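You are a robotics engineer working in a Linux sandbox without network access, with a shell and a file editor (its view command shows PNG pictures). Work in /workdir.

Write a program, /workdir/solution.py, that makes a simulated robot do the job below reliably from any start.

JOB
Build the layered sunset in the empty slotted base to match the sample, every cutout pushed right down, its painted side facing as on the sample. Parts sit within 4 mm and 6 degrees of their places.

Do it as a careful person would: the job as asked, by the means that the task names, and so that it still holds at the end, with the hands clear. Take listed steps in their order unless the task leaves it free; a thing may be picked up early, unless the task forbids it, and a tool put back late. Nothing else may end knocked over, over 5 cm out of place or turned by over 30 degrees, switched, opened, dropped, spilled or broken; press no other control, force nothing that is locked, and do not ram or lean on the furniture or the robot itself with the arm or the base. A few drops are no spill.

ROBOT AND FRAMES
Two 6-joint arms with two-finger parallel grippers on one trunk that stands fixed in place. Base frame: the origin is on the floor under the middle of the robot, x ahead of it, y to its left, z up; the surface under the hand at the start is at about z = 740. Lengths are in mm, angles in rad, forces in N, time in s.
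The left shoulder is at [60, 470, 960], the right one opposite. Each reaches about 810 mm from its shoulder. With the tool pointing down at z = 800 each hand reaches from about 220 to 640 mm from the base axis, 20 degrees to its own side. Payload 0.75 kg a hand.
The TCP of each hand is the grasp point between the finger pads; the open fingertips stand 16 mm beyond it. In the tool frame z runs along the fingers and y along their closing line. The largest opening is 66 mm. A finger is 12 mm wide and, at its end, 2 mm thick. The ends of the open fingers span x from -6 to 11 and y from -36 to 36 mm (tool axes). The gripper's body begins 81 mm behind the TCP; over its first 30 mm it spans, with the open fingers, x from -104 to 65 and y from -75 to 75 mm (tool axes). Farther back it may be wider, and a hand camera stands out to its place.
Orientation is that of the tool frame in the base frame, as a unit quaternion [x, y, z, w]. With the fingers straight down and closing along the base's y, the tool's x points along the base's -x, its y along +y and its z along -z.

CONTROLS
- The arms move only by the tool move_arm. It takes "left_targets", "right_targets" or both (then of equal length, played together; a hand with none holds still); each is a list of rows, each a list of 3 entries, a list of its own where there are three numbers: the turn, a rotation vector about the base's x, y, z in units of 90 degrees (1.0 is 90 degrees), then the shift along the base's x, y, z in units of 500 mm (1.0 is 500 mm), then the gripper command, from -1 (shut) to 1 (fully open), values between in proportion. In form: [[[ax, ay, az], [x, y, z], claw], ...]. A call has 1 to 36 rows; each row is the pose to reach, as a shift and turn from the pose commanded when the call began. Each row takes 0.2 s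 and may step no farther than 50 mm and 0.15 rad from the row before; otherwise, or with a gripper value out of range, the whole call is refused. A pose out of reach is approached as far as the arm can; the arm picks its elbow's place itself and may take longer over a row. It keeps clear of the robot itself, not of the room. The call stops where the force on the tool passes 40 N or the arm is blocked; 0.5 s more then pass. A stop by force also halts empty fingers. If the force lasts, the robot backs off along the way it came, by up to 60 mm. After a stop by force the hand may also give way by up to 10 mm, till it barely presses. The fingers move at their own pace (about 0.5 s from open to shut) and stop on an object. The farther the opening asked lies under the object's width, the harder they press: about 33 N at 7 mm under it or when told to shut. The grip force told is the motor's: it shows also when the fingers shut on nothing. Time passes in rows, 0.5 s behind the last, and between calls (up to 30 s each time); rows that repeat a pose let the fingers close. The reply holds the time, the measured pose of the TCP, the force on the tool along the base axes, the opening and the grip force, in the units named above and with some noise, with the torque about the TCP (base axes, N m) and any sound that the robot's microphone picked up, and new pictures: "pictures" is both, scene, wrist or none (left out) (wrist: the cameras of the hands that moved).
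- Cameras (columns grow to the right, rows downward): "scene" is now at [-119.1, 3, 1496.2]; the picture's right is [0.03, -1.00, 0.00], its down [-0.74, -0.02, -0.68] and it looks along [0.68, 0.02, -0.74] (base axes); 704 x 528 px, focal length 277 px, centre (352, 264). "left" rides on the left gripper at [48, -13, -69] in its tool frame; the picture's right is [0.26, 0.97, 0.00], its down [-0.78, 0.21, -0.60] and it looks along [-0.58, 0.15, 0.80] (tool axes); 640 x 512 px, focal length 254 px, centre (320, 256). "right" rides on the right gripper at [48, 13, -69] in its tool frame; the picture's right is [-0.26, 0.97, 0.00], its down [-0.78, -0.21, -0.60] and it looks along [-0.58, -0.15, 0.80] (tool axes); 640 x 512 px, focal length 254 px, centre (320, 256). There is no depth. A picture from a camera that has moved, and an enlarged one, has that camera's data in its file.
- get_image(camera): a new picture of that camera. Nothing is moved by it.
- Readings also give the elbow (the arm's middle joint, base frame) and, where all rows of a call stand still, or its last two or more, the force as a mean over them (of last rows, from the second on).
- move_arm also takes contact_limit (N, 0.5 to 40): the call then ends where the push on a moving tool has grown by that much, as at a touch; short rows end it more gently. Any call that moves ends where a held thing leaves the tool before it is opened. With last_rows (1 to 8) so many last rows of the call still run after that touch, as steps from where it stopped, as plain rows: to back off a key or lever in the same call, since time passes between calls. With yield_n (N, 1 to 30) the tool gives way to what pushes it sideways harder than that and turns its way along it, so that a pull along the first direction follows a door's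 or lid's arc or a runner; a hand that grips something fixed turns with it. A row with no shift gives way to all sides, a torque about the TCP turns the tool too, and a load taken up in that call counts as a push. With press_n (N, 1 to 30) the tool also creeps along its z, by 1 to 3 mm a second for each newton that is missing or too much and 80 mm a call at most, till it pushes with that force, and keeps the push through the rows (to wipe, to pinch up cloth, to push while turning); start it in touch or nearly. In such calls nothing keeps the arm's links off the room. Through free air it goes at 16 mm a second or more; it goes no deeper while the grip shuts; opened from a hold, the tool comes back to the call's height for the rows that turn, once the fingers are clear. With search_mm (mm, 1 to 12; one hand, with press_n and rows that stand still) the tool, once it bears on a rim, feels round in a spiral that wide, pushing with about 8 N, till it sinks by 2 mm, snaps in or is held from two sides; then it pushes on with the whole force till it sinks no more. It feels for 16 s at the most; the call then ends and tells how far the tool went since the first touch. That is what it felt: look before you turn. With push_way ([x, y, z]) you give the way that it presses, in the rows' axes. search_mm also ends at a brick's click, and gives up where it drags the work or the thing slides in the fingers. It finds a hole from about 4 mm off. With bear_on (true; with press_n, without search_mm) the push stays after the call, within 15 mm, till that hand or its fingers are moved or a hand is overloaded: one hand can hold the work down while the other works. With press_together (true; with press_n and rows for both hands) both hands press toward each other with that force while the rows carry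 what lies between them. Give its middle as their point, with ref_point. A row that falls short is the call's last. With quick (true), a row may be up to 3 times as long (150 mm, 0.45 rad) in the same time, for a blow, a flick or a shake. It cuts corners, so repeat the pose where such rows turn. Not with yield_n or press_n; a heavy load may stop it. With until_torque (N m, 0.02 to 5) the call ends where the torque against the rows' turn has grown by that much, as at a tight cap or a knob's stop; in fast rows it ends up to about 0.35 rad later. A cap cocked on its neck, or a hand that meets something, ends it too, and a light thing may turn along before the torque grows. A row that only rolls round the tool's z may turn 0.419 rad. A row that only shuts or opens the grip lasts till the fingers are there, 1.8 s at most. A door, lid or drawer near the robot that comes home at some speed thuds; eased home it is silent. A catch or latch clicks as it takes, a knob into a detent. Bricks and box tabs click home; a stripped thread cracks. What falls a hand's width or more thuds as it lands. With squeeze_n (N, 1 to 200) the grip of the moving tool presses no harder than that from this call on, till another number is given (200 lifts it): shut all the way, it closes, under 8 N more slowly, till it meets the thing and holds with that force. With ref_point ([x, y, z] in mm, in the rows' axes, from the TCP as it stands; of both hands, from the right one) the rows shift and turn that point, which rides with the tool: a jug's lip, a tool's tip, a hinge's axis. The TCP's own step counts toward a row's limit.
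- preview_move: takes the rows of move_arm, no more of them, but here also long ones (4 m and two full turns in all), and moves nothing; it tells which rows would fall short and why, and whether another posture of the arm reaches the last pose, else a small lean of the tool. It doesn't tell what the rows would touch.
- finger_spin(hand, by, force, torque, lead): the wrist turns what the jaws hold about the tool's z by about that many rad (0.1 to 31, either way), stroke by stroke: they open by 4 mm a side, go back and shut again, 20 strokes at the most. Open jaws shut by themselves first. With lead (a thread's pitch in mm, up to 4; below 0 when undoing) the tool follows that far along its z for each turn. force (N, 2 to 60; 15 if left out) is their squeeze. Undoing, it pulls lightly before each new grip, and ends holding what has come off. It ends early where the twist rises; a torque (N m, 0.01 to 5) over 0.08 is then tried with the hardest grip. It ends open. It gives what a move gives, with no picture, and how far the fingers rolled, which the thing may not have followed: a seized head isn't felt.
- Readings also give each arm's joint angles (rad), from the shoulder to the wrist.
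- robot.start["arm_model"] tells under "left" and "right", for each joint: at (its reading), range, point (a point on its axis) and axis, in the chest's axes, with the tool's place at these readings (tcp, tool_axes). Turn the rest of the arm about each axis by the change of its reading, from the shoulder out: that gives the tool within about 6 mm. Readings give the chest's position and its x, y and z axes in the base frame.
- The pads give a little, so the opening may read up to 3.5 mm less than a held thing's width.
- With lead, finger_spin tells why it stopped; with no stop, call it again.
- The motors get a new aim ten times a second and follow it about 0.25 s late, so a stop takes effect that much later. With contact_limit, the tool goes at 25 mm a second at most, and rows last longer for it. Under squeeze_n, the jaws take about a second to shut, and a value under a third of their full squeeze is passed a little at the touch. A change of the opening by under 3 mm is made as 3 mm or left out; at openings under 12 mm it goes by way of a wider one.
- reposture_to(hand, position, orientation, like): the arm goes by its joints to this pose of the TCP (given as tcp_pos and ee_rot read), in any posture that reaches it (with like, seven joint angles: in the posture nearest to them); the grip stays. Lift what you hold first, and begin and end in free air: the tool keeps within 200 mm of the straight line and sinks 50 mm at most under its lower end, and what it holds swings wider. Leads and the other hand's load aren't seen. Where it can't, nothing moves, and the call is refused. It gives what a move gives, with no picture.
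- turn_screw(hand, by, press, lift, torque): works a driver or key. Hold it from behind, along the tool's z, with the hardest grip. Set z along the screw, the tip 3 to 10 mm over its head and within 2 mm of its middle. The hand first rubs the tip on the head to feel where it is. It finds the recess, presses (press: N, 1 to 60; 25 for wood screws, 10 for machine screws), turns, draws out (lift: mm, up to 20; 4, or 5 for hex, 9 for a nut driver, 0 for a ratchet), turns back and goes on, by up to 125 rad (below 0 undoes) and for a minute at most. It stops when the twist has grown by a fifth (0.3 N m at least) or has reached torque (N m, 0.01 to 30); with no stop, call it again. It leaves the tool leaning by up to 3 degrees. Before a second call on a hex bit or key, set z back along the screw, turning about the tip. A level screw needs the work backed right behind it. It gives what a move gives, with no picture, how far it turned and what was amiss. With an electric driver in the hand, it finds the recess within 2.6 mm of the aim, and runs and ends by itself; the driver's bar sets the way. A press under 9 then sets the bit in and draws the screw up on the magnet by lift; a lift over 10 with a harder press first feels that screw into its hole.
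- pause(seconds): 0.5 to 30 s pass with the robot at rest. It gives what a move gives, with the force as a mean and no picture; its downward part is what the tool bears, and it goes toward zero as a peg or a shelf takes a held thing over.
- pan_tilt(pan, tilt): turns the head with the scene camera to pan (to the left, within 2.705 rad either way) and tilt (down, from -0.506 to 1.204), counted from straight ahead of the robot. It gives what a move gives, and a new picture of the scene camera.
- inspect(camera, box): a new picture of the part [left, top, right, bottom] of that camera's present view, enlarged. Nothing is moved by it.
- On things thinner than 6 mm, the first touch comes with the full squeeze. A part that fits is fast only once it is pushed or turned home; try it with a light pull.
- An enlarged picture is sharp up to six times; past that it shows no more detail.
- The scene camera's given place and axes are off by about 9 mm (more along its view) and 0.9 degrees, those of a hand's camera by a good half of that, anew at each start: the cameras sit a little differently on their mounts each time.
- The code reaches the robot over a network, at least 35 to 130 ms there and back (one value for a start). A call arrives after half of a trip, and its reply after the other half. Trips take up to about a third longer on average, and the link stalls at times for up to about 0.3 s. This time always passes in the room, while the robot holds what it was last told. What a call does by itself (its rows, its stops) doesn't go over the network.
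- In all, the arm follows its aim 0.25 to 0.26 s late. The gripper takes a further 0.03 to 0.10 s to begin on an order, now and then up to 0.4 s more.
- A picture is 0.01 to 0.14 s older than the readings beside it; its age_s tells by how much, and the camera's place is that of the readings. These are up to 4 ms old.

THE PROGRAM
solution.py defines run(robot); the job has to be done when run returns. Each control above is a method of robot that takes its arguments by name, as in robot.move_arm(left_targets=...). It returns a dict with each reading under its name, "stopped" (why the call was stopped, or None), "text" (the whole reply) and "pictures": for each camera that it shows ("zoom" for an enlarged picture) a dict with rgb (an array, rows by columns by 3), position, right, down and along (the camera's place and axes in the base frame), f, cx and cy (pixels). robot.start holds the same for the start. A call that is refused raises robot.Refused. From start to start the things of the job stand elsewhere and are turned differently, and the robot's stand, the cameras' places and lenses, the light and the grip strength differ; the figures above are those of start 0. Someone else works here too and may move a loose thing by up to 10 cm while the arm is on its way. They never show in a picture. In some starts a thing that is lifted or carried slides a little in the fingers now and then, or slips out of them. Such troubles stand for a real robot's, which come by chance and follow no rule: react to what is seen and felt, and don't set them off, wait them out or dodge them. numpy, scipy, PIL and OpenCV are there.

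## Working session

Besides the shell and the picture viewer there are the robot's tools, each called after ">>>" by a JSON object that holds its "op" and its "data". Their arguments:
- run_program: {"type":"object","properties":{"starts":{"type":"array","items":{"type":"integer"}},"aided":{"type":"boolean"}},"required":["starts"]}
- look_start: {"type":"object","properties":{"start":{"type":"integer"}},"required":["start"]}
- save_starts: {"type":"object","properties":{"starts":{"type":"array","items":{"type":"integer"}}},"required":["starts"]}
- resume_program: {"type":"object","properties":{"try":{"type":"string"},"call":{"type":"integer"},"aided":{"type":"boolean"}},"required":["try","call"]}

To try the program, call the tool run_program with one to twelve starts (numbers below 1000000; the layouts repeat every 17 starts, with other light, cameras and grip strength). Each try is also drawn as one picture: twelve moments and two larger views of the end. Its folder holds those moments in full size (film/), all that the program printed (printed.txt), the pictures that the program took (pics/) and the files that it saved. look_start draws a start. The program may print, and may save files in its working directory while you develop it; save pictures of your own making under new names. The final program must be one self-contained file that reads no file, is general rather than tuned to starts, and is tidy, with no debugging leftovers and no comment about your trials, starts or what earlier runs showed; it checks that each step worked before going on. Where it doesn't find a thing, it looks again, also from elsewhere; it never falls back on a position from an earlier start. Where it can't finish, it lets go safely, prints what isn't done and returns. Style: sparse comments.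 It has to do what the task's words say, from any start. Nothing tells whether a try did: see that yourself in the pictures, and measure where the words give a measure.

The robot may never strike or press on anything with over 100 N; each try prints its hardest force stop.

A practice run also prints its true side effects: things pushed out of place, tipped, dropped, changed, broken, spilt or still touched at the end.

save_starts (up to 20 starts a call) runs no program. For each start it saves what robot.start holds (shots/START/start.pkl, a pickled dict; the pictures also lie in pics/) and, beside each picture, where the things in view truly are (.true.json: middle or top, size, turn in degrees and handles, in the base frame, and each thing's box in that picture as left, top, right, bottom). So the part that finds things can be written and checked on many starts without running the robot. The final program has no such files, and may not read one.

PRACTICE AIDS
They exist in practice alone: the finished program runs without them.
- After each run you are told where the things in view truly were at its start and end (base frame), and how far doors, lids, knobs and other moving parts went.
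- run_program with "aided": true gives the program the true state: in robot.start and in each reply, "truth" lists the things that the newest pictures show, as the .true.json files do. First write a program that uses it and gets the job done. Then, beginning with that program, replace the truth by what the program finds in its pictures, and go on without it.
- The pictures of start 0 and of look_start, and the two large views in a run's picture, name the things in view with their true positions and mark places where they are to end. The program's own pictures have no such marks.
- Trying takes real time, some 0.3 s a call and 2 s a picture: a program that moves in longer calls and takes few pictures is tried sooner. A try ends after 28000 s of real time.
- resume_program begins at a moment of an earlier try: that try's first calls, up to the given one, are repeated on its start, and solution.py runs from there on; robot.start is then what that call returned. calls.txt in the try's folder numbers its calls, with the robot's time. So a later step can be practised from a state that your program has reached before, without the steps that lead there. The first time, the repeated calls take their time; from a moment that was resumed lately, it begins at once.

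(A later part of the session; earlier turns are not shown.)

```bash
cd /workdir/dev; cat src/i_plan.py src/i_relay.py
```

```text
# ---------------------------------------------------------------- choosing grasps and ways

OPEN = 17.0  # the opening with which the fingers come and go
STRADDLE = 21.0  # that with which they go round the wall of the base
HIGH = 930.0  # above everything that stands in a block
FARTHEST = 598.0
HOPELESS = 50.0
LIFTS = np.array([shift(0, 0, z) for z in (0, 12, 24, 38)])


def strain(stretch):
    cost = ((stretch - stretch.clip(290, 490)) / 50) ** 2 + ((stretch - 570).clip(0) / 7) ** 2
    return np.where(stretch < FARTHEST, cost, HOPELESS)


def crowding(room):
    return np.where(room > 2.5, (9 / room.clip(1)) ** 2, HOPELESS)


def toward(arm, point, tilt, swing):
    """A tip pose at the point, with the hand and its camera leaning about towards the arm's shoulder."""
    x, y = point[:2] - arm.root[:2, 3]
    return flat((*point[:2], np.arctan2(y, x) + swing), point[2]) @ about(1, np.pi - tilt)


def squared(hold):
    """The hold once the pads lie flat on the piece's faces."""
    turn = np.cross(hold[:3, 1], Y * np.sign(hold[1, 1]))
    return pose(rot(turn / np.sinc(np.arccos(min(abs(hold[1, 1]), 1)) / np.pi)) @ hold[:3, :3], hold[:3, 3] * [1, 0, 1])


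def upright_holds(shape):
    """Tip poses on a cutout from above, and what speaks against each."""
    options = list(itertools.product(shape.grips, (0, np.pi), range(3, 40, 7), (0, -5, 5)))
    return (np.array([shift(x, 0, z) @ about(0, lean * DEG) @ about(2, flip) @ about(1, np.pi - tilt * DEG)
                      for (x, z), flip, tilt, lean in options]),
            np.array([(x / 60) ** 2 + (tilt / 28) ** 2 + 3 * (lean != 0) for (x, z), _, tilt, lean in options]))


def unwise(arm, piece, holds):
    """The cost of holds that bring the hand against the piece, or that are like those tried on it before."""
    costs = HOPELESS * (clearance(arm.body, holds, [(piece.shape, SAME)])[0] < 5)
    for tried in piece.tried:
        costs += 12 * np.exp(-((place(holds, [-150 * UP, 0 * UP]) - place(tried, [-150 * UP, 0 * UP])) ** 2 @ [1, 1, 1]
                               @ [60.0 ** -2, 30.0 ** -2]))
    return costs


class Grasps:
    """The ways in which one arm can take a piece to a slot. holds are tip poses on the piece."""

    def __init__(self, arm, piece, slot, plan):
        self.arm, self.piece, self.slot, self.plan = arm, piece, slot, plan
        self.skin = np.r_[arm.body, finger_skin(OPEN)]
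        holds, costs = upright_holds(piece.shape)
        costs += strain(arm.stretch(piece.pose() @ LIFTS[-1] @ holds)) + unwise(arm, piece, holds)
        good = (costs < HOPELESS) & in_range(arm.joints(piece.pose() @ holds))
        self.holds, self.costs = holds[good], costs[good]
        self.carried = np.array([squared(hold) for hold in self.holds]).reshape(-1, 4, 4)
        self.at_block = self.crowd(piece.pose(), self.holds, plan.fixed + moved(plan.base.pose(), plan.base.model()))
        in_base = [(s.shape, s.at) for s in plan.slots] + plan.base.model()[1:]
        rooms = np.min([clearance(self.skin, slot.at @ T @ self.carried, in_base) for T in LIFTS], 0)
        rooms[plan.slots.index(slot)] = np.inf
        self.at_base = np.r_[crowding(rooms[:len(plan.slots)]), [crowding(rooms[len(plan.slots):].min(0, initial=25))]]

    def crowd(self, at, holds, fixed):
        """What each waiting piece costs each hold by being near, and in a last row what the fixed items cost."""
        waiting = self.plan.waiting
        tips = (at @ LIFTS[:, None] @ holds).reshape(-1, 4, 4)
        rooms = self.arm.room(self.arm.joints(tips), self.skin, [(p.shape, p.pose()) for p in waiting] + fixed)
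        gaze = np.linspace(inv(self.arm.fingers)[:3, 3], 20 * UP, 12)
        rooms[-1] = np.minimum(rooms[-1], clearance(gaze, tips, [(PLATE, SAME)], 35.0)[0] - 10)
        rooms = rooms.reshape(len(rooms), len(LIFTS), len(holds)).min(1)
        rooms[waiting.index(self.piece)] = np.inf
        return crowding(np.r_[rooms[:len(waiting)], [rooms[len(waiting):].min(0)]])

    def reach(self, base):
        wrists = place(self.slot.at @ LIFTS[-1] @ self.carried, [(0, 0, -HAND - TIP[2, 3])])[:, 0]
        return self.costs + strain(norm(place(base, wrists) - self.arm.root[:3, 3]))

    def least_crowding(self):
        """The crowding that no order of the work avoids."""
        pairs = [np.minimum(self.at_block[k], self.at_base[j]) for k, p in enumerate(self.plan.waiting)
                 for j, s in enumerate(self.plan.slots) if p.kind == s.kind]
        return np.max(pairs + [self.at_block[-1], self.at_base[-1]], 0)

    def weigh(self, base):
        """The likeliest holds, their costs, and the crowding by each waiting piece and each filled slot."""
        costs = self.reach(base)
        order = np.argsort(costs + self.least_crowding())[:14]
        order = order[costs[order] < HOPELESS]
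        by_piece = np.maximum(self.at_block[:, order], self.crowd(base @ self.slot.at, self.carried[order], self.plan.fixed))
        return self.holds[order], costs[order], by_piece, self.at_base[:, order]


class Plan:
    """Which arm takes which of the waiting pieces to which of the empty slots, how, and in what order."""

    def __init__(self, arms, base, slots, waiting, fixed):
        self.base, self.slots, self.waiting, self.fixed = base, slots, waiting, fixed
        self.grasps = [Grasps(arm, p, s, self) for s in slots for p in waiting if p.kind == s.kind for arm in arms]

    def bounds(self, poses):
        """For each pose of the base, about the least that the work can cost."""
        least = np.full((len(self.slots), len(poses)), HOPELESS)
        for g in self.grasps:
            k = self.slots.index(g.slot)
            least[k] = np.minimum(least[k], (g.reach(poses) + g.least_crowding()).min(1, initial=HOPELESS))
        return least.sum(0)

    def steps(self, base):
        """The cheapest order of the work with the base at that pose, as (cost, grasps, hold) for each slot."""
        weighed = [(g, *g.weigh(base)) for g in self.grasps]
        choices = [[k for k, p in enumerate(self.waiting) if p.kind == s.kind] for s in self.slots]
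        return min((self.order(weighed, list(pairing)) for pairing in itertools.product(*choices)
                    if len(set(pairing)) == len(pairing)), key=total)

    def order(self, weighed, pairing):
        n = len(pairing)
        states = np.arange(2 ** n)
        done = states[:, None] >> np.arange(n) & 1
        tables, ways = [[np.full((2 ** n, 1), HOPELESS)] for _ in pairing], [[(None, None)] for _ in pairing]
        for g, holds, costs, by_piece, by_slot in weighed:
            k = self.slots.index(g.slot)
            if g.piece is self.waiting[pairing[k]]:
                crowd = np.where(done[..., None], by_slot[:-1], by_piece[pairing]).max(1)
                tables[k].append(costs + np.maximum(crowd, np.maximum(by_piece[-1], by_slot[-1])))
                ways[k] += [(g, hold) for hold in holds]
        tables = [np.hstack(table) for table in tables]
        early = 0.02 * np.arange(n) * (n - done.sum(1))[:, None] / n
        cost = np.where(done, np.inf, np.array([table.min(1) for table in tables]).T + early)
        after, rest = states[:, None] | 1 << np.arange(n), np.zeros(2 ** n)
        for _ in range(n):
            rest[:-1] = (cost + rest[after]).min(1)[:-1]
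        state, steps = 0, []
        for _ in range(n):
            k = (cost[state] + rest[after[state]]).argmin()
            steps.append((tables[k][state].min(), *ways[k][tables[k][state].argmin()]))
            state = after[state, k]
        return steps


def total(steps):
    return sum(cost for cost, _, _ in steps)


def apart(board, spots, other):
    """How far the board, at each of the spots, is from another stand's board."""
    gaps = []
    yaws = spots[..., 2], other.spot()[2]
    dx, dy = np.moveaxis(spots[..., :2] - other.spot()[:2], -1, 0)
    for angle in (yaws[0], yaws[0] + np.pi / 2, yaws[1], yaws[1] + np.pi / 2):
        gaps.append(abs(dx * np.cos(angle) + dy * np.sin(angle)) - sum(
            b.high[0] * abs(np.cos(angle - yaw)) + b.high[1] * abs(np.sin(angle - yaw))
            for b, yaw in zip((board, other.board), yaws)))
    return np.max(gaps, 0)


def free_spots(stand, spots, others, front):
    """Where the stand is on the table and off the others, or at least no worse off than it is now."""
    def gaps(at):
        near = at[..., 0] - stand.board.high[0] * abs(np.cos(at[..., 2])) - stand.board.high[1] * abs(np.sin(at[..., 2]))
        return np.stack([near - front] + [apart(stand.board, at, other) - 10 for other in others], -1)

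    return (gaps(spots) > gaps(stand.spot()).clip(None, 0) - 2).all(-1)


def slide_way(stand, spot, others, front):
    """The corners of a free way from where the stand is to the spot, or None."""
    here, t = stand.spot(), np.linspace(0, 1, 10)[:, None, None]
    corners = (here + spot) / 2 + grid(span(90, 15), span(90, 15), span(20, 10) * DEG)
    free = free_spots(stand, np.r_[here + (corners - here) * t, corners + (spot - corners) * t], others, front).all(0)
    if free.any():
        return [corners[free][norm((corners[free] - (here + spot) / 2) * [1, 1, 150]).argmin()], spot]


def best_way(plan, others, front):
    """The way to the best spot for the base, and what the work will cost there."""
    base = plan.base
    spots = base.spot() + grid(span(300, 14), span(210, 14), span(30, 10) * DEG)
    spots = spots[free_spots(base, spots, others, front) & (spots[:, 0] < 500)]
    effort = norm((spots - base.spot()) * [0.01, 0.01, 8])
    bounds = plan.bounds(flat(spots, BASE.top)) + effort
    best, least, tried = None, np.inf, 0
    while tried < 5 and bounds.min(initial=np.inf) < least:
        k = bounds.argmin()
        way = slide_way(base, spots[k], others, front)
        bounds[norm((spots - spots[k]) * [1, 1, 150]) < (30 if way else 15)] = np.inf
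        if way:
            cost, tried = total(plan.steps(flat(spots[k], BASE.top))) + effort[k], tried + 1
            if cost < least:
                best, least = way, cost
    return best, least


def handle(arms, base, spots, items):
    """The arm and hold on the wall between a long slot and the edge with which the base is best drawn through the spots."""
    poses, best = flat(spots, BASE.top), (HOPELESS, None, None)
    options = list(itertools.product([s[:2] for s in BASE.slots if abs(s[1]) > 50 and s[2] > 10], (0, np.pi), range(5, 40, 6)))
    holds = np.array([flat((x, y + np.sign(y) * (STRADDLE / 2 + 1), flip)) @ shift(0.07 * tilt, 0, 0)
                      @ about(1, np.pi - tilt * DEG) for (x, y), flip, tilt in options])
    steps = np.diff(spots, axis=0)[:, None] * [1, 1, 80]
    rub, (x, y, _) = steps / norm(steps)[..., None].clip(1e-6), np.moveaxis(poses[1:, :3, :3] @ holds[:, :3, 3].T, 1, 0)
    lever = abs(80 * rub[..., 2] - x * rub[..., 1] + y * rub[..., 0])  # with which the friction twists the grip
    for arm in arms:
        skin = arm.skin(STRADDLE)
        rooms = [arm.room(arm.joints(T @ lift @ holds), skin, items + moved(T, base.model()[1:])).min(0)
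                 for T in poses for lift in LIFTS[::3]]
        costs = np.array([(tilt / 25) ** 2 for _, _, tilt in options]) + (lever.mean(0) / 40) ** 2
        costs += crowding(np.min(rooms, 0) - 2) + strain(arm.stretch(poses[:, None] @ holds)).max(0)
        best = min(best, (costs.min(), arm, holds[costs.argmin()]), key=lambda option: option[0])
    return best[1:]


def exits(arm, T, skin, items):
    """Ways from a tip pose, straight up and then back: (cost, joint angles on the way up, those at the end)."""
    column = np.array([shift(0, 0, z) @ T for z in range(0, 260, 10)])
    q = arm.joints(column)
    room = arm.room(q, skin, items).min(0)
    usable = np.cumprod(in_range(q) & (room >= min(room[0], 4) - 3)) > 0
    usable[0] = True
    lowest = place(T, skin)[:, 2].min()
    top = min(usable.sum() - 1, max(0, int((HIGH - lowest) / 10) + 1))
    inward = (arm.root[:3, 3] - T[:3, 3]) * [1, 1, 0]
    ways = []
    for k in sorted({top, top * 3 // 4, top // 2, top // 4}):
        for up, back in ((0, 0), (25, 35), (60, 70), (110, 130), (0, 70)):
            end = shift(*(inward / norm(inward) * back + UP * up)) @ column[k]
            if back and not in_range(arm.joints(end)):
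                continue
            cost = max(0, HIGH - lowest - 10 * k - up) + 0.15 * (up + back) + 0.3 * max(0, arm.stretch(end) - 570)
            ways.append((cost, q[:k + 1], arm.joints(end)))
    return sorted(ways, key=lambda way: way[0])


def wriggle(arm, T, skin, items):
    """A way like those of exits that also turns the hand, sought step by step."""
    rng, ways, costs = np.random.default_rng(0), arm.joints(T)[None, None], np.zeros(1)
    for _ in range(30):
        ways, costs = np.repeat(ways, 64 // len(ways), 0), np.repeat(costs, 64 // len(ways))
        tips = shift(0, 0, 4) @ arm.tip(ways[:, -1]) @ twist(rng.normal(size=(64, 6)) * ([4] * 3 + [0.02] * 3))
        q, low = arm.joints(tips), (HIGH - place(tips, skin)[..., 2].min(1)).clip(0)
        costs = costs + crowding(arm.room(q, skin, items).min(0))
        best = np.argsort(costs + 0.25 * low + 0.2 * (arm.stretch(tips) - 550).clip(0))[:8]
        ways, costs = np.concatenate([ways, q[:, None]], 1)[best], costs[best]
        if low[best[0]] == 0:
            break
    return [(0, ways[0], ways[0, -1])]


def route(arm, goal, opening, items):
    """Joint angles up from where the arm is, over to above the goal, and down to it."""
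    skin, known = arm.skin(opening), {}

    def room(a, b):
        key = a.tobytes() + b.tobytes()
        if key not in known:
            known[key] = arm.room(np.r_[[a], arm.sweep(a, b, 14)], skin, items).min()
        return known[key]

    best, most, ups, downs = None, 3.0, [], []
    for find in (exits, wriggle):
        if most < 8:
            ups, downs = find(arm, arm.tip(), skin, items) + ups, find(arm, goal, skin, items) + downs
        pairs = sorted(itertools.product(ups, downs), key=lambda pair: pair[0][0] + pair[1][0])
        for (_, rise, high), (_, fall, above) in pairs[:150]:
            if most < 16 and (least := min(room(rise[-1], high), room(fall[-1], above))) > most:
                if (least := min(least, room(high, above))) > most:
                    best, most = (rise, high, above, fall), least
    if best is None:
        raise Trouble(f"the {arm.name} arm has no clear way")
    rise, high, above, fall = best
    return ([*rise[1:4], *rise[5::2], rise[-1], *arm.sweep(rise[-1], high, 25), *arm.sweep(high, above, 40)],
            [*arm.sweep(above, fall[-1], 25), *fall[::2][::-1]])
# ---------------------------------------------------------------- getting a fallen cutout upright into a hand

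SWAP = 8.0  # the cost of passing it from hand to hand
AWAY = np.array([shift(0, 0, -z) for z in (0, 25, 50)])


def opening_for(width):
    return min(width + 18, 66)


def all_holds(shape):
    """Tip poses on a cutout from every side, the width between the fingers at each, and what speaks against each."""
    middle, pad = shape.middle, grid((-4, 0, 4), [0], (-2, -7, -12))
    rim = shape.ring(int(np.clip(len(shape.edges) / 40, 20, 40)))[1:]
    holds = [(hold, THICK, cost) for hold, cost in zip(*upright_holds(shape))]
    for point, turn in itertools.product(rim, np.arange(0, 360, 24) * DEG):
        T = shift(*point) @ about(1, turn) @ shift(0, 0, 14)
        if shape.solid(place(T, pad), 0).mean() > 0.75 and not shape.solid(place(T, [(0, 0, -22)]), 0)[0]:
            holds += [(T @ about(0, lean * DEG) @ about(2, flip), THICK, 3 + (norm(T[:3, 3] - middle) / 60) ** 2 + (lean / 12) ** 2)
                      for flip in (0, np.pi) for lean in (0, -12, 12, -24, 24)]
    for (x, z, turn, width), face, flip, tilt, lean, depth in itertools.product(
            shape.pinches, (-1, 1), (0, np.pi), (0, -12, 12, -25, 25, -40, 40), (0, -10, 10), (3, 10)):
        T = shift(x, 0, z) @ about(1, -turn * DEG) @ about(0, face * np.pi / 2) @ about(2, np.pi / 2 + flip)
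        holds.append((T @ about(1, tilt * DEG) @ about(0, lean * DEG) @ shift(0, 0, depth), width,
                      (norm(T[:3, 3] - middle) / 40) ** 2 + (width / 45) ** 4 + (tilt / 25) ** 2 + (lean / 5) ** 2 + 10 / depth))
    return map(np.array, zip(*holds))


def slotted(shape, at, items):
    """Whether a cutout at that pose has a tab in any board among the items."""
    return any(board.gap(place(inv(T) @ at, shape.feet)).min() < -1.5 for board, T in items if isinstance(board, Board))


def varied(holds, costs, count):
    """The indices of the cheapest few holds that are unlike one another."""
    marks, costs, chosen = place(holds, [(0, 0, 0), (8, 0, -30)]), costs.copy(), []
    while len(chosen) < count and costs.min() < HOPELESS:
        chosen.append(costs.argmin())
        costs[norm(marks - marks[chosen[-1]]).max(1) < 11] = HOPELESS
    return chosen


def setting_room(arm, at, holds, items):
    """The hand's clearance in setting a piece down at that pose with each of the holds; nil if it cannot."""
    tips, room = at @ LIFTS[:, None] @ holds, np.zeros(len(holds))
    able = (holds[:, 2, 2] < -0.7) & (abs(holds[:, 1, 1]) > 0.8) & (arm.stretch(tips[-1]) < FARTHEST + 6)
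    if able.any():
        room[able] = np.min([arm.room(arm.joints(T[able]), np.r_[arm.body, finger_skin(OPEN)], items).min(0) for T in tips], 0)
    return room


def meeting(giver, given, taker, taken, piece, items):
    """The cost and the pose of the piece with which one hand best holds it out to the other."""
    rng, n, shape = np.random.default_rng(0), 12000, piece.shape
    tips = flat(rng.uniform((350, -150, -np.pi), (500, 150, np.pi), (n, 3)), rng.uniform(HIGH + 20, HIGH + 150, n))
    poses, costs = tips @ about(1, np.pi - rng.uniform(0, 1.6, n)) @ about(2, rng.uniform(0, 2 * np.pi, n)) @ inv(given), 0
    for arm, hold in ((giver, given), (taker, taken)):
        tips = poses @ hold
        costs += strain(arm.stretch(tips)) + 3 * (1 + tips[:, 2, 2]) + (tips[:, 2, 3] - HIGH) / 150
        costs += 6 * (((2 * arm.joints(tips) - LOWEST - HIGHEST) / (HIGHEST - LOWEST)) ** 6).sum(1)
    if abs(given[1, 1]) < 0.8:  # between its edges it swings round, unless it is kept as level as it has borne to be
        lever = np.cross(shape.middle - given[:3, 3], given[:3, 1]) * shape.weight
        costs += ((abs(poses[:, 2, :3] @ lever) - abs(piece.pose()[2, :3] @ lever)).clip(0) / 10) ** 2
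    best = np.argsort(costs)[:30]
    poses, costs, items = poses[best], costs[best], items + [(TABLE, SAME)]
    rooms = [arm.room(arm.joints(poses @ hold @ back), np.r_[arm.body, finger_skin(40)], items).min(0)
             for arm, hold in ((giver, given), (taker, taken)) for back in AWAY]
    costs += crowding(np.min(rooms + [clearance(shape.skin(8), poses, items).min(0)], 0) - 15)
    return costs.min(), poses[costs.argmin()]


class Relay:
    """How a piece gets from any hold to one of the goals (pose, extra cost), by way of the other hand if need be."""

    def __init__(self, arms, piece, goals, items):
        self.piece, self.items, self.other = piece, items, dict(zip(arms, arms[::-1]))
        self.holds, self.widths, costs = all_holds(piece.shape)
        self.costs = {arm: costs + unwise(arm, piece, self.holds) for arm in arms}
        self.square = (self.widths == THICK) & (abs(self.holds[:, 1, 1]) > 0.999)
        self.direct, self.onward = {}, {}
        carried = np.array([squared(hold) if width == THICK else hold for hold, width in zip(self.holds, self.widths)])
        for arm in arms:
            self.direct[arm] = np.min([crowding(setting_room(arm, at, carried, items)) + extra
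                                       + strain(arm.stretch(at @ LIFTS[-1] @ carried)) for at, extra in goals], 0)
        for arm, other in self.other.items():
            last = np.where(self.square, self.costs[other] + self.direct[other], HOPELESS)
            self.onward[arm] = self.costs[arm] + np.min([self.direct[arm]] + [
                SWAP + last[k] + self.beside(other, self.holds[k], THICK) for k in varied(self.holds, last, 5)], 0)

    def beside(self, arm, hold, width):
        """What each hold costs the other hand by being near the arm's."""
        skin, costs = np.r_[self.other[arm].body[::2], finger_skin(opening_for(THICK))], np.full(len(self.holds), HOPELESS)
        boxes = [(box, hold) for box in arm.boxes + finger_boxes(opening_for(width))]
        costs[self.square] = crowding(np.min([clearance(skin, self.holds[self.square] @ T, boxes).min(0) for T in AWAY], 0) - 2)
        return costs

    def passing(self, giver, hold, width):
        """The cost of the best way on through the other hand, that hand's hold, and the piece's pose as they meet."""
        taker, ways = self.other[giver], [(HOPELESS, None, None)]
        costs = self.onward[taker] + self.beside(giver, hold, width)
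        for k in varied(self.holds, costs, 4):
            cost, at = meeting(giver, hold, taker, self.holds[k], self.piece, self.items)
            ways.append((SWAP + 0.5 * (costs[k] + cost) if cost < HOPELESS else HOPELESS, self.holds[k], at))
        return min(ways, key=lambda way: way[0])

    def picking(self):
        """The cost, arm, hold and width with which the piece is best taken up from where it lies."""
        tips, ways = self.piece.pose() @ self.holds, [(HOPELESS, None, None, None)]
        jamming = slotted(self.piece.shape, self.piece.pose(), self.items) * (abs(self.holds[:, 1, 1]) < 0.99)
        for arm in self.other:
            costs = self.costs[arm] + strain(arm.stretch(shift(0, 0, 30) @ tips)) + 4 * (1 + tips[:, 2, 2])
            costs += HOPELESS * (jamming | ~in_range(arm.joints(tips)))
            for width in np.unique(self.widths[costs < HOPELESS]):
                some, skin = (self.widths == width) & (costs < HOPELESS), arm.skin(opening_for(width))
                near = shift(0, 0, -2 if width == THICK else -7)
                costs[some] += crowding(np.min([arm.room(arm.joints(T), skin, self.items + [(TABLE, SAME)]).min(0) for T in (
                    tips[some] @ near, tips[some] @ AWAY[1], shift(0, 0, 30) @ tips[some])], 0))
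            for k in varied(self.holds, costs + self.direct[arm], 1):
                ways.append((costs[k] + self.direct[arm][k], arm, self.holds[k], self.widths[k]))
            for k in varied(self.holds, costs, 4):
                if costs[k] + SWAP < min(way[0] for way in ways):
                    onward = self.passing(arm, self.holds[k], self.widths[k])[0]
                    ways.append((max(0.5 * costs[k] + onward, onward), arm, self.holds[k], self.widths[k]))
        return min(ways, key=lambda way: way[0])


def way_out(arm, items):
    """The shift by which what the arm has just taken up comes free best."""
    ways = np.c_[grid(span(2, 0.5), span(2, 0.5)), np.ones(81)]
    ways, tips = 35 * ways / norm(ways)[:, None], np.tile(arm.tip(), (6, len(ways), 1, 1))
    tips[..., :3, 3] += np.linspace(0.15, 1, 6)[:, None, None] * ways
    rooms = [arm.room(arm.joints(T), arm.skin(arm.opening), items).clip(None, 5).sum(0) for T in tips]
    return shift(*ways[(sum(rooms) + 0.3 * ways[:, 2]).argmax()])


def vantage(arms, point, eyes, items):
    """An arm and a tip pose from which its camera looks at the point, otherwise than from the eyes."""
    options, best = grid(np.arange(-0.3, 0.9, 0.15), span(0.4, 0.2), span(1.5, 0.75)), (np.inf,)
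    for arm in arms:
        tips = np.array([toward(arm, point, tilt, 0) @ about(0, lean) @ about(2, swing)
                         @ shift(30, 0, (point[2] - HIGH - 30) / np.cos(tilt) / np.cos(lean)) for tilt, lean, swing in options])
        costs = strain(arm.stretch(tips)) + crowding(arm.room(arm.joints(tips), arm.skin(66), items).min(0) - 15)
        costs += norm(options * [3, 2, 0.4]) ** 2 + sum(6 * np.exp(-(norm(tips[:, :3, 3] - eye[:3, 3]) / 80) ** 2) for eye in eyes)
        best = min(best, (costs.min(), arm, tips[costs.argmin()]), key=lambda option: option[0])
    return best[1:]
```

```bash
cd /workdir/dev; cat src/a_geom.py src/c_vision.py src/e_joints.py
```

```text
"""Builds the layered sunset: finds the base and the drying blocks by their shapes, draws the base
within reach of both arms, and sets each cutout into its slot under the eye of the hand camera.

Every thing has its x along its length, y from its painted front to its back, and z up. The origin
is the middle of a board's top, or of the shoulder on which a cutout stands. Lengths are in mm.
"""
import contextlib
import itertools

import cv2
import numpy as np
from numpy.linalg import inv
from scipy.spatial.transform import Rotation

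DEG = np.pi / 180
X, Y, UP = np.eye(3)
SAME = np.eye(4)


def rot(v):
    return Rotation.from_rotvec(v).as_matrix()


def turn_of(R):
    return Rotation.from_matrix(R).as_rotvec()


def pose(R=None, t=(0, 0, 0)):
    T = np.eye(4)
    if R is not None:
        T[:3, :3] = R
    T[:3, 3] = t
    return T


def shift(x, y, z):
    return pose(t=(x, y, z))


def about(axis, angle):
    i, j = (axis + 1) % 3, (axis + 2) % 3
    T = np.tile(SAME, np.shape(angle) + (1, 1))
    T[..., i, i] = T[..., j, j] = np.cos(angle)
    T[..., j, i], T[..., i, j] = np.sin(angle), -np.sin(angle)
    return T


def flat(spot, z=0.0):
    """Pose(s) on a level, from x, y and yaw."""
    spot = np.asarray(spot, float)
    T = about(2, spot[..., 2])
    T[..., :2, 3], T[..., 2, 3] = spot[..., :2], z
    return T


def yaw_of(T):
    return np.arctan2(T[1, 0], T[0, 0])


def wrap(a):
    return (a + np.pi) % (2 * np.pi) - np.pi


def place(T, points):
    return np.asarray(points, float) @ np.swapaxes(T[..., :3, :3], -1, -2) + (
        T[..., None, :3, 3] if T.ndim > 2 else T[:3, 3])


def twist(v):
    """Pose(s) from a shift and a rotation vector."""
    v = np.asarray(v, float)
    T = np.zeros(v.shape[:-1] + (4, 4))
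    T[..., :3, :3], T[..., :3, 3], T[..., 3, 3] = rot(v[..., 3:]), v[..., :3], 1
    return T


def untwist(T):
    return np.r_[T[:3, 3], turn_of(T[:3, :3])]


def norm(v):
    return np.linalg.norm(v, axis=-1)


def span(half, step):
    n = int(half / step)
    return np.arange(-n, n + 1) * step


def grid(*axes):
    return np.stack(np.meshgrid(*axes, indexing="ij"), -1).reshape(-1, len(axes)).astype(float)
# ---------------------------------------------------------------- seeing

GAMMA = 1.8


def sample(image, uv):
    return cv2.remap(image, uv[..., 0].astype(np.float32), uv[..., 1].astype(np.float32), cv2.INTER_LINEAR,
                     borderMode=cv2.BORDER_REPLICATE)


def look_up(maps, layer, u, v):
    rows, cols = maps.shape[1:]
    cell = v.clip(0, rows - 1).astype(np.int32) * cols + u.clip(0, cols - 1).astype(np.int32)
    return maps.ravel()[cell + layer * rows * cols]


def tone(light):
    """Edges are weighed in this scale, but placed in that of the light itself, which is what a lens blurs."""
    value = light ** (1 / GAMMA)
    return (np.log(value + 0.3) + value) / 2


def uncovered(eye, points, items, own):
    """Which points no item hides; the first so many items are those that the points lie on."""
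    keep = np.ones(len(points), bool)
    for k, (shape, T) in enumerate(items):
        back = inv(T)
        keep[keep] = ~shape.hides(place(back, eye), place(back, points[keep]), -0.15 if k < own else 1.0)
    return keep


class Fit:
    """Of so many edge points shown, count lie on the picture's edges; info is how certain they make the pose T."""

    def __init__(self, T, shown=0, count=0, info=None, score=0.0):
        self.T, self.shown, self.count, self.info, self.score = T, shown, count, info, score
        self.share = count / max(shown, 1)
        self.evidence = count - 0.4 * shown


class View:
    """A picture. Poses in its methods lead from a model, a list of (shape, pose), to the camera."""

    def __init__(self, picture):
        self.rgb = picture["rgb"].astype(np.float32)
        self.f = float(picture["f"])
        self.centre = np.array([picture["cx"], picture["cy"]], float) - 0.5
        axes = np.array([picture["right"], picture["down"], picture["along"]], float).T
        self.camera = pose(Rotation.from_matrix(axes).as_matrix(), picture["position"])
        self.size = np.array(self.rgb.shape[1::-1])
        self.free = np.ones(self.rgb.shape[:2], np.uint8)
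        self.light = cv2.GaussianBlur((self.rgb / (self.rgb.mean() + 5)) ** GAMMA, (0, 0), 0.7)
        self.maps = {}

    def pixel(self, points):
        return points[..., :2] / points[..., 2:].clip(5) * self.f + self.centre

    def open_at(self, uv, border=3):
        inside = ((uv > border) & (uv < self.size - 1 - border)).all(-1)
        u, v = np.moveaxis(np.where(inside[..., None], uv + 0.5, 0).astype(int), -1, 0)
        return inside & (self.free[v, u] > 0)

    def edges(self, model, T, others=(), step=4.0, border=3):
        """The model's edge points that this view should show, their normals in it, and their darker side."""
        eye = inv(T)[:3, 3]
        e = np.concatenate([(s.edges.reshape(-1, 5, 3) @ M[:3, :3].T) + np.outer([1, 0, 0, 0, 0], M[:3, 3])
                            for s, M in model])
        sight = eye - e[:, 0]
        e = e[((e[:, 2] * sight).sum(1) > 0) | ((e[:, 3] * sight).sum(1) > 0)]
        seen = place(T, e[:, 0])
        uv = self.pixel(seen)
        way = self.pixel(place(T, e[:, 0] + e[:, 1])) - uv
        length = norm(way) * (self.open_at(uv, border) if border > 0 else 1) * (seen[:, 2] > 15)
        keep = np.diff(np.floor(np.cumsum(length) / step), prepend=0) > 0
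        keep[keep] = uncovered(eye, e[keep, 0], list(model) + list(others), len(model))
        e, uv, way = e[keep], uv[keep], way[keep]
        normal = np.c_[-way[:, 1], way[:, 0]] / norm(way)[:, None]
        side = ((self.pixel(place(T, e[:, 0] + e[:, 4])) - uv) * normal).sum(1)
        return e[:, 0], normal, np.sign(side.round(6))

    def find_edges(self, uv, normal, dark, reach):
        """Offset of the best edge near each point along its normal, and whether there is one."""
        s = np.arange(-reach - 1.5, reach + 1.6, 0.5)
        line = uv[:, None] + normal[:, None] * s[:, None]
        beside = np.c_[normal[:, 1], -normal[:, 0]][:, None]
        light = sum(sample(self.light, line + beside * k) for k in (-1.2, 0, 1.2)) / 3
        slope, contrast = (p[:, 2:] - p[:, :-2] for p in (light, tone(light)))
        size = norm(slope) * (slope.sum(2) * dark[:, None] <= 0) * self.open_at(line[:, 1:-1], 1)
        a, b, c, contrast = size[:, :-2], size[:, 1:-1], size[:, 2:], norm(contrast[:, 1:-1])
        peak = (b >= a) & (b > c) & (contrast > 0.02) & (a > 0) & (c > 0)
        at = s[2:-2] + 0.25 * (a - c) / np.minimum(a - 2 * b + c, -1e-9) * peak
        worth = peak * contrast / (contrast + 0.1) * np.exp(-0.7 * (at / reach) ** 2)
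        best = np.arange(len(uv)), worth.argmax(1)
        return at[best], worth[best] > 0, contrast[best] / (contrast[best] + 0.06)

    def refine(self, model, T, prior, info, others=(), reaches=(5, 3, 2, 1.5), step=4.0):
        """Lays the model's edges on the picture's. info is the certainty of the prior, in the model's axes."""
        fit = Fit(T)
        for reach in reaches:
            points, normal, dark = self.edges(model, T, others, step)
            if len(points) < 8:
                return Fit(T)
            uv = self.pixel(place(T, points))
            offset, found, strength = self.find_edges(uv, normal, dark, reach)
            goal = uv + normal * offset[:, None]
            for scale in (0.6, 0.45, 0.33, 0.33):
                seen = place(T, points)
                miss = ((goal - self.pixel(seen)) * normal).sum(1)
                pull = np.c_[normal, -(normal * seen[:, :2]).sum(1) / seen[:, 2]] * self.f / seen[:, 2:] @ T[:3, :3]
                J = np.c_[pull, np.cross(points, pull)]
                weight = found * strength / (1 + (miss / (scale * reach)) ** 2) ** 2 / max(1.0, reach / 1.5) ** 2
                own = J.T @ (J * weight[:, None])
                T = T @ twist(np.linalg.solve(own + info, J.T @ (weight * miss) + info @ untwist(inv(T) @ prior)))
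            close = found & (abs(miss) < 0.8)
            fit = Fit(T, len(close), close.sum(), own, (found * strength * np.exp(-(miss / 0.7) ** 2)).mean())
        return fit

    def edge_maps(self, blur):
        """For eight directions, how near each pixel is to an edge with that normal."""
        if blur not in self.maps:
            smooth = cv2.GaussianBlur(tone(self.light), (0, 0), 0.8)
            gx, gy = (cv2.Sobel(smooth, -1, dx, 1 - dx, scale=0.125) for dx in (1, 0))
            xx, xy, yy = (gx * gx).sum(2), (gx * gy).sum(2), (gy * gy).sum(2)
            size, angle = np.sqrt(xx + yy), np.arctan2(2 * xy, xx - yy)
            size = (size - 0.012).clip(0)
            size *= self.free / (size + 0.04)
            disc = cv2.getStructuringElement(cv2.MORPH_ELLIPSE, (2 * blur - 1,) * 2)
            maps = np.array([cv2.GaussianBlur(cv2.dilate(size * np.cos(angle - k * np.pi / 4).clip(0) ** 2, disc),
                                              (0, 0), 0.7 * blur) for k in range(8)], np.float32)
            maps = (maps - 0.5 * maps.mean(0)) * self.free + 0.12 * (1 - self.free)
            self.maps[blur] = np.pad(maps.astype(np.float32), ((0, 0), (1, 1), (1, 1)), constant_values=0.12)
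        return self.maps[blur]

    def project(self, points, poses):
        """Columns and rows of the points in the padded maps, for a thousand of the poses at a time."""
        K = np.array([[self.f, 0, self.centre[0] + 1.5], [0, self.f, self.centre[1] + 1.5], [0, 0, 1]])
        P, points = (K @ poses[:, :3]).astype(np.float32), np.c_[points, np.ones(len(points))].T.astype(np.float32)
        for k in range(0, len(P), 1000):
            u, v, w = np.moveaxis(P[k:k + 1000] @ points, 1, 0)
            yield u / w.clip(5), v / w.clip(5)

    def rate(self, maps, layer, points, poses):
        """Mean of the padded maps over the points, for each pose."""
        return np.concatenate([look_up(maps, layer, u, v).mean(1) for u, v in self.project(points, poses)])

    def scores(self, model, prior, moves, others=(), blur=3):
        """How well the model's edges match after each of the moves (rows for twist), and where that puts them."""
        points, normal, _ = self.edges(model, prior, others, 3.0)
        if len(points) < 8:
            return np.zeros(len(moves)), np.zeros((len(moves), 1, 2))
        some = slice(None, None, 1 + len(points) // 260)
        layer = np.round(np.arctan2(normal[:, 1], normal[:, 0]) * 8 / np.pi).astype(int) % 8
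        poses = prior @ twist(moves)
        return (self.rate(self.edge_maps(blur), layer[some], points[some], poses),
                self.pixel(place(poses, points[::1 + len(points) // 8])))

    def search(self, model, prior, info, moves, others=(), blur=3, tries=4):
        """The best fit from among the prior and the prior after each of the moves."""
        scores, marks = self.scores(model, prior, moves, others, blur)
        starts = [prior]
        for _ in range(tries):
            best = scores.argmax()
            starts.append(prior @ twist(moves[best]))
            scores[norm(marks - marks[best]).max(1) < 2.5 * blur] = -1
        reaches = (2.2 * blur, 1.5 * blur, 3, 2, 1.5)
        best = max((self.refine(model, T, prior, info, others, reaches, 6.0) for T in starts), key=lambda f: f.score)
        return self.refine(model, best.T, prior, info, others, (2, 1.5))


def refine_jointly(shots, T, prior, info, reaches=(4, 3, 2, 1.5, 1.5)):
    """Refines a pose by several shots: (view, pose from the common frame to its camera, model, others)."""
    for reach in reaches:
        fits = [view.refine(model, back @ T, back @ T, 3 * info, others, (reach,), 3.0)
                for view, back, model, others in shots]
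        pull, total = info @ untwist(inv(T) @ prior), info
        for fit, shot in zip(fits, shots):
            if fit.count:
                pull, total = pull + (fit.info + 3 * info) @ untwist(inv(shot[1] @ T) @ fit.T), total + fit.info
        T = T @ twist(np.linalg.solve(total, pull))
    return T, fits


def certainty(*sigmas):
    return np.diag(np.array(sigmas, float) ** -2)


def stand(layout):
    return [(CUTOUTS[kind], shift(x, y, 0)) for kind, x, y in layout]
# ---------------------------------------------------------------- an arm's joints
# Waist, shoulder, elbow, forearm roll, wrist, roll. Poses are counted from the shoulder.

UPPER_ARM, BEND, FOREARM, HAND = np.hypot(300, 60), np.arctan2(60, 300), 300.0, 200.0
AXES = (2, 1, 1, 2, 1, 2)
LINKS = np.array([(0, 0, 0), (60, 0, 300), (0, 0, FOREARM), (0, 0, 0), (0, 0, 0), (0, 0, HAND)], float)
LOWEST, HIGHEST = np.array([-2.9, -1.7, 0.42, -2.9, 0.2, -2.9]), np.array([2.9, 1.15, 2.67, 2.9, 2.12, 2.9])


def frames(q):
    """The frame at the far end of each link; the last is the tool's."""
    chain = [np.eye(4)]
    for k in range(6):
        chain.append(chain[-1] @ about(AXES[k], q[..., k]) @ shift(*LINKS[k]))
    return chain[1:]


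def jacobian(q, point):
    chain = frames(q)
    axes = np.array([T[:3, axis] for T, axis in zip(chain, AXES)])
    pivots = np.array([place(T, -link) for T, link in zip(chain, LINKS)])
    return np.c_[np.cross(axes, point - pivots), axes].T


def joints_for(T):
    """Joint angles for tool poses; out of reach, the elbow is straight and so out of its range."""
    x, y, z = np.moveaxis(T[..., :3, 3] - HAND * T[..., :3, 2], -1, 0)
    far = np.sqrt(x * x + y * y + z * z)
    fold = np.arccos(np.clip((far ** 2 - UPPER_ARM ** 2 - FOREARM ** 2) / (2 * UPPER_ARM * FOREARM), -1, 1))
    lift = np.arctan2(FOREARM * np.sin(fold), UPPER_ARM + FOREARM * np.cos(fold))
    waist, shoulder, elbow = np.arctan2(y, x), np.arctan2(np.hypot(x, y), z) - lift - BEND, fold + BEND
    W = about(1, -shoulder - elbow) @ about(2, -waist) @ T
    return np.stack([waist, shoulder, elbow, np.arctan2(W[..., 1, 2], W[..., 0, 2]), np.arccos(W[..., 2, 2].clip(-1, 1)),
                     np.arctan2(W[..., 2, 1], -W[..., 2, 0])], -1)


def in_range(q, grace=0.0):
    return ((q > LOWEST - grace) & (q < HIGHEST + grace)).all(-1)
```

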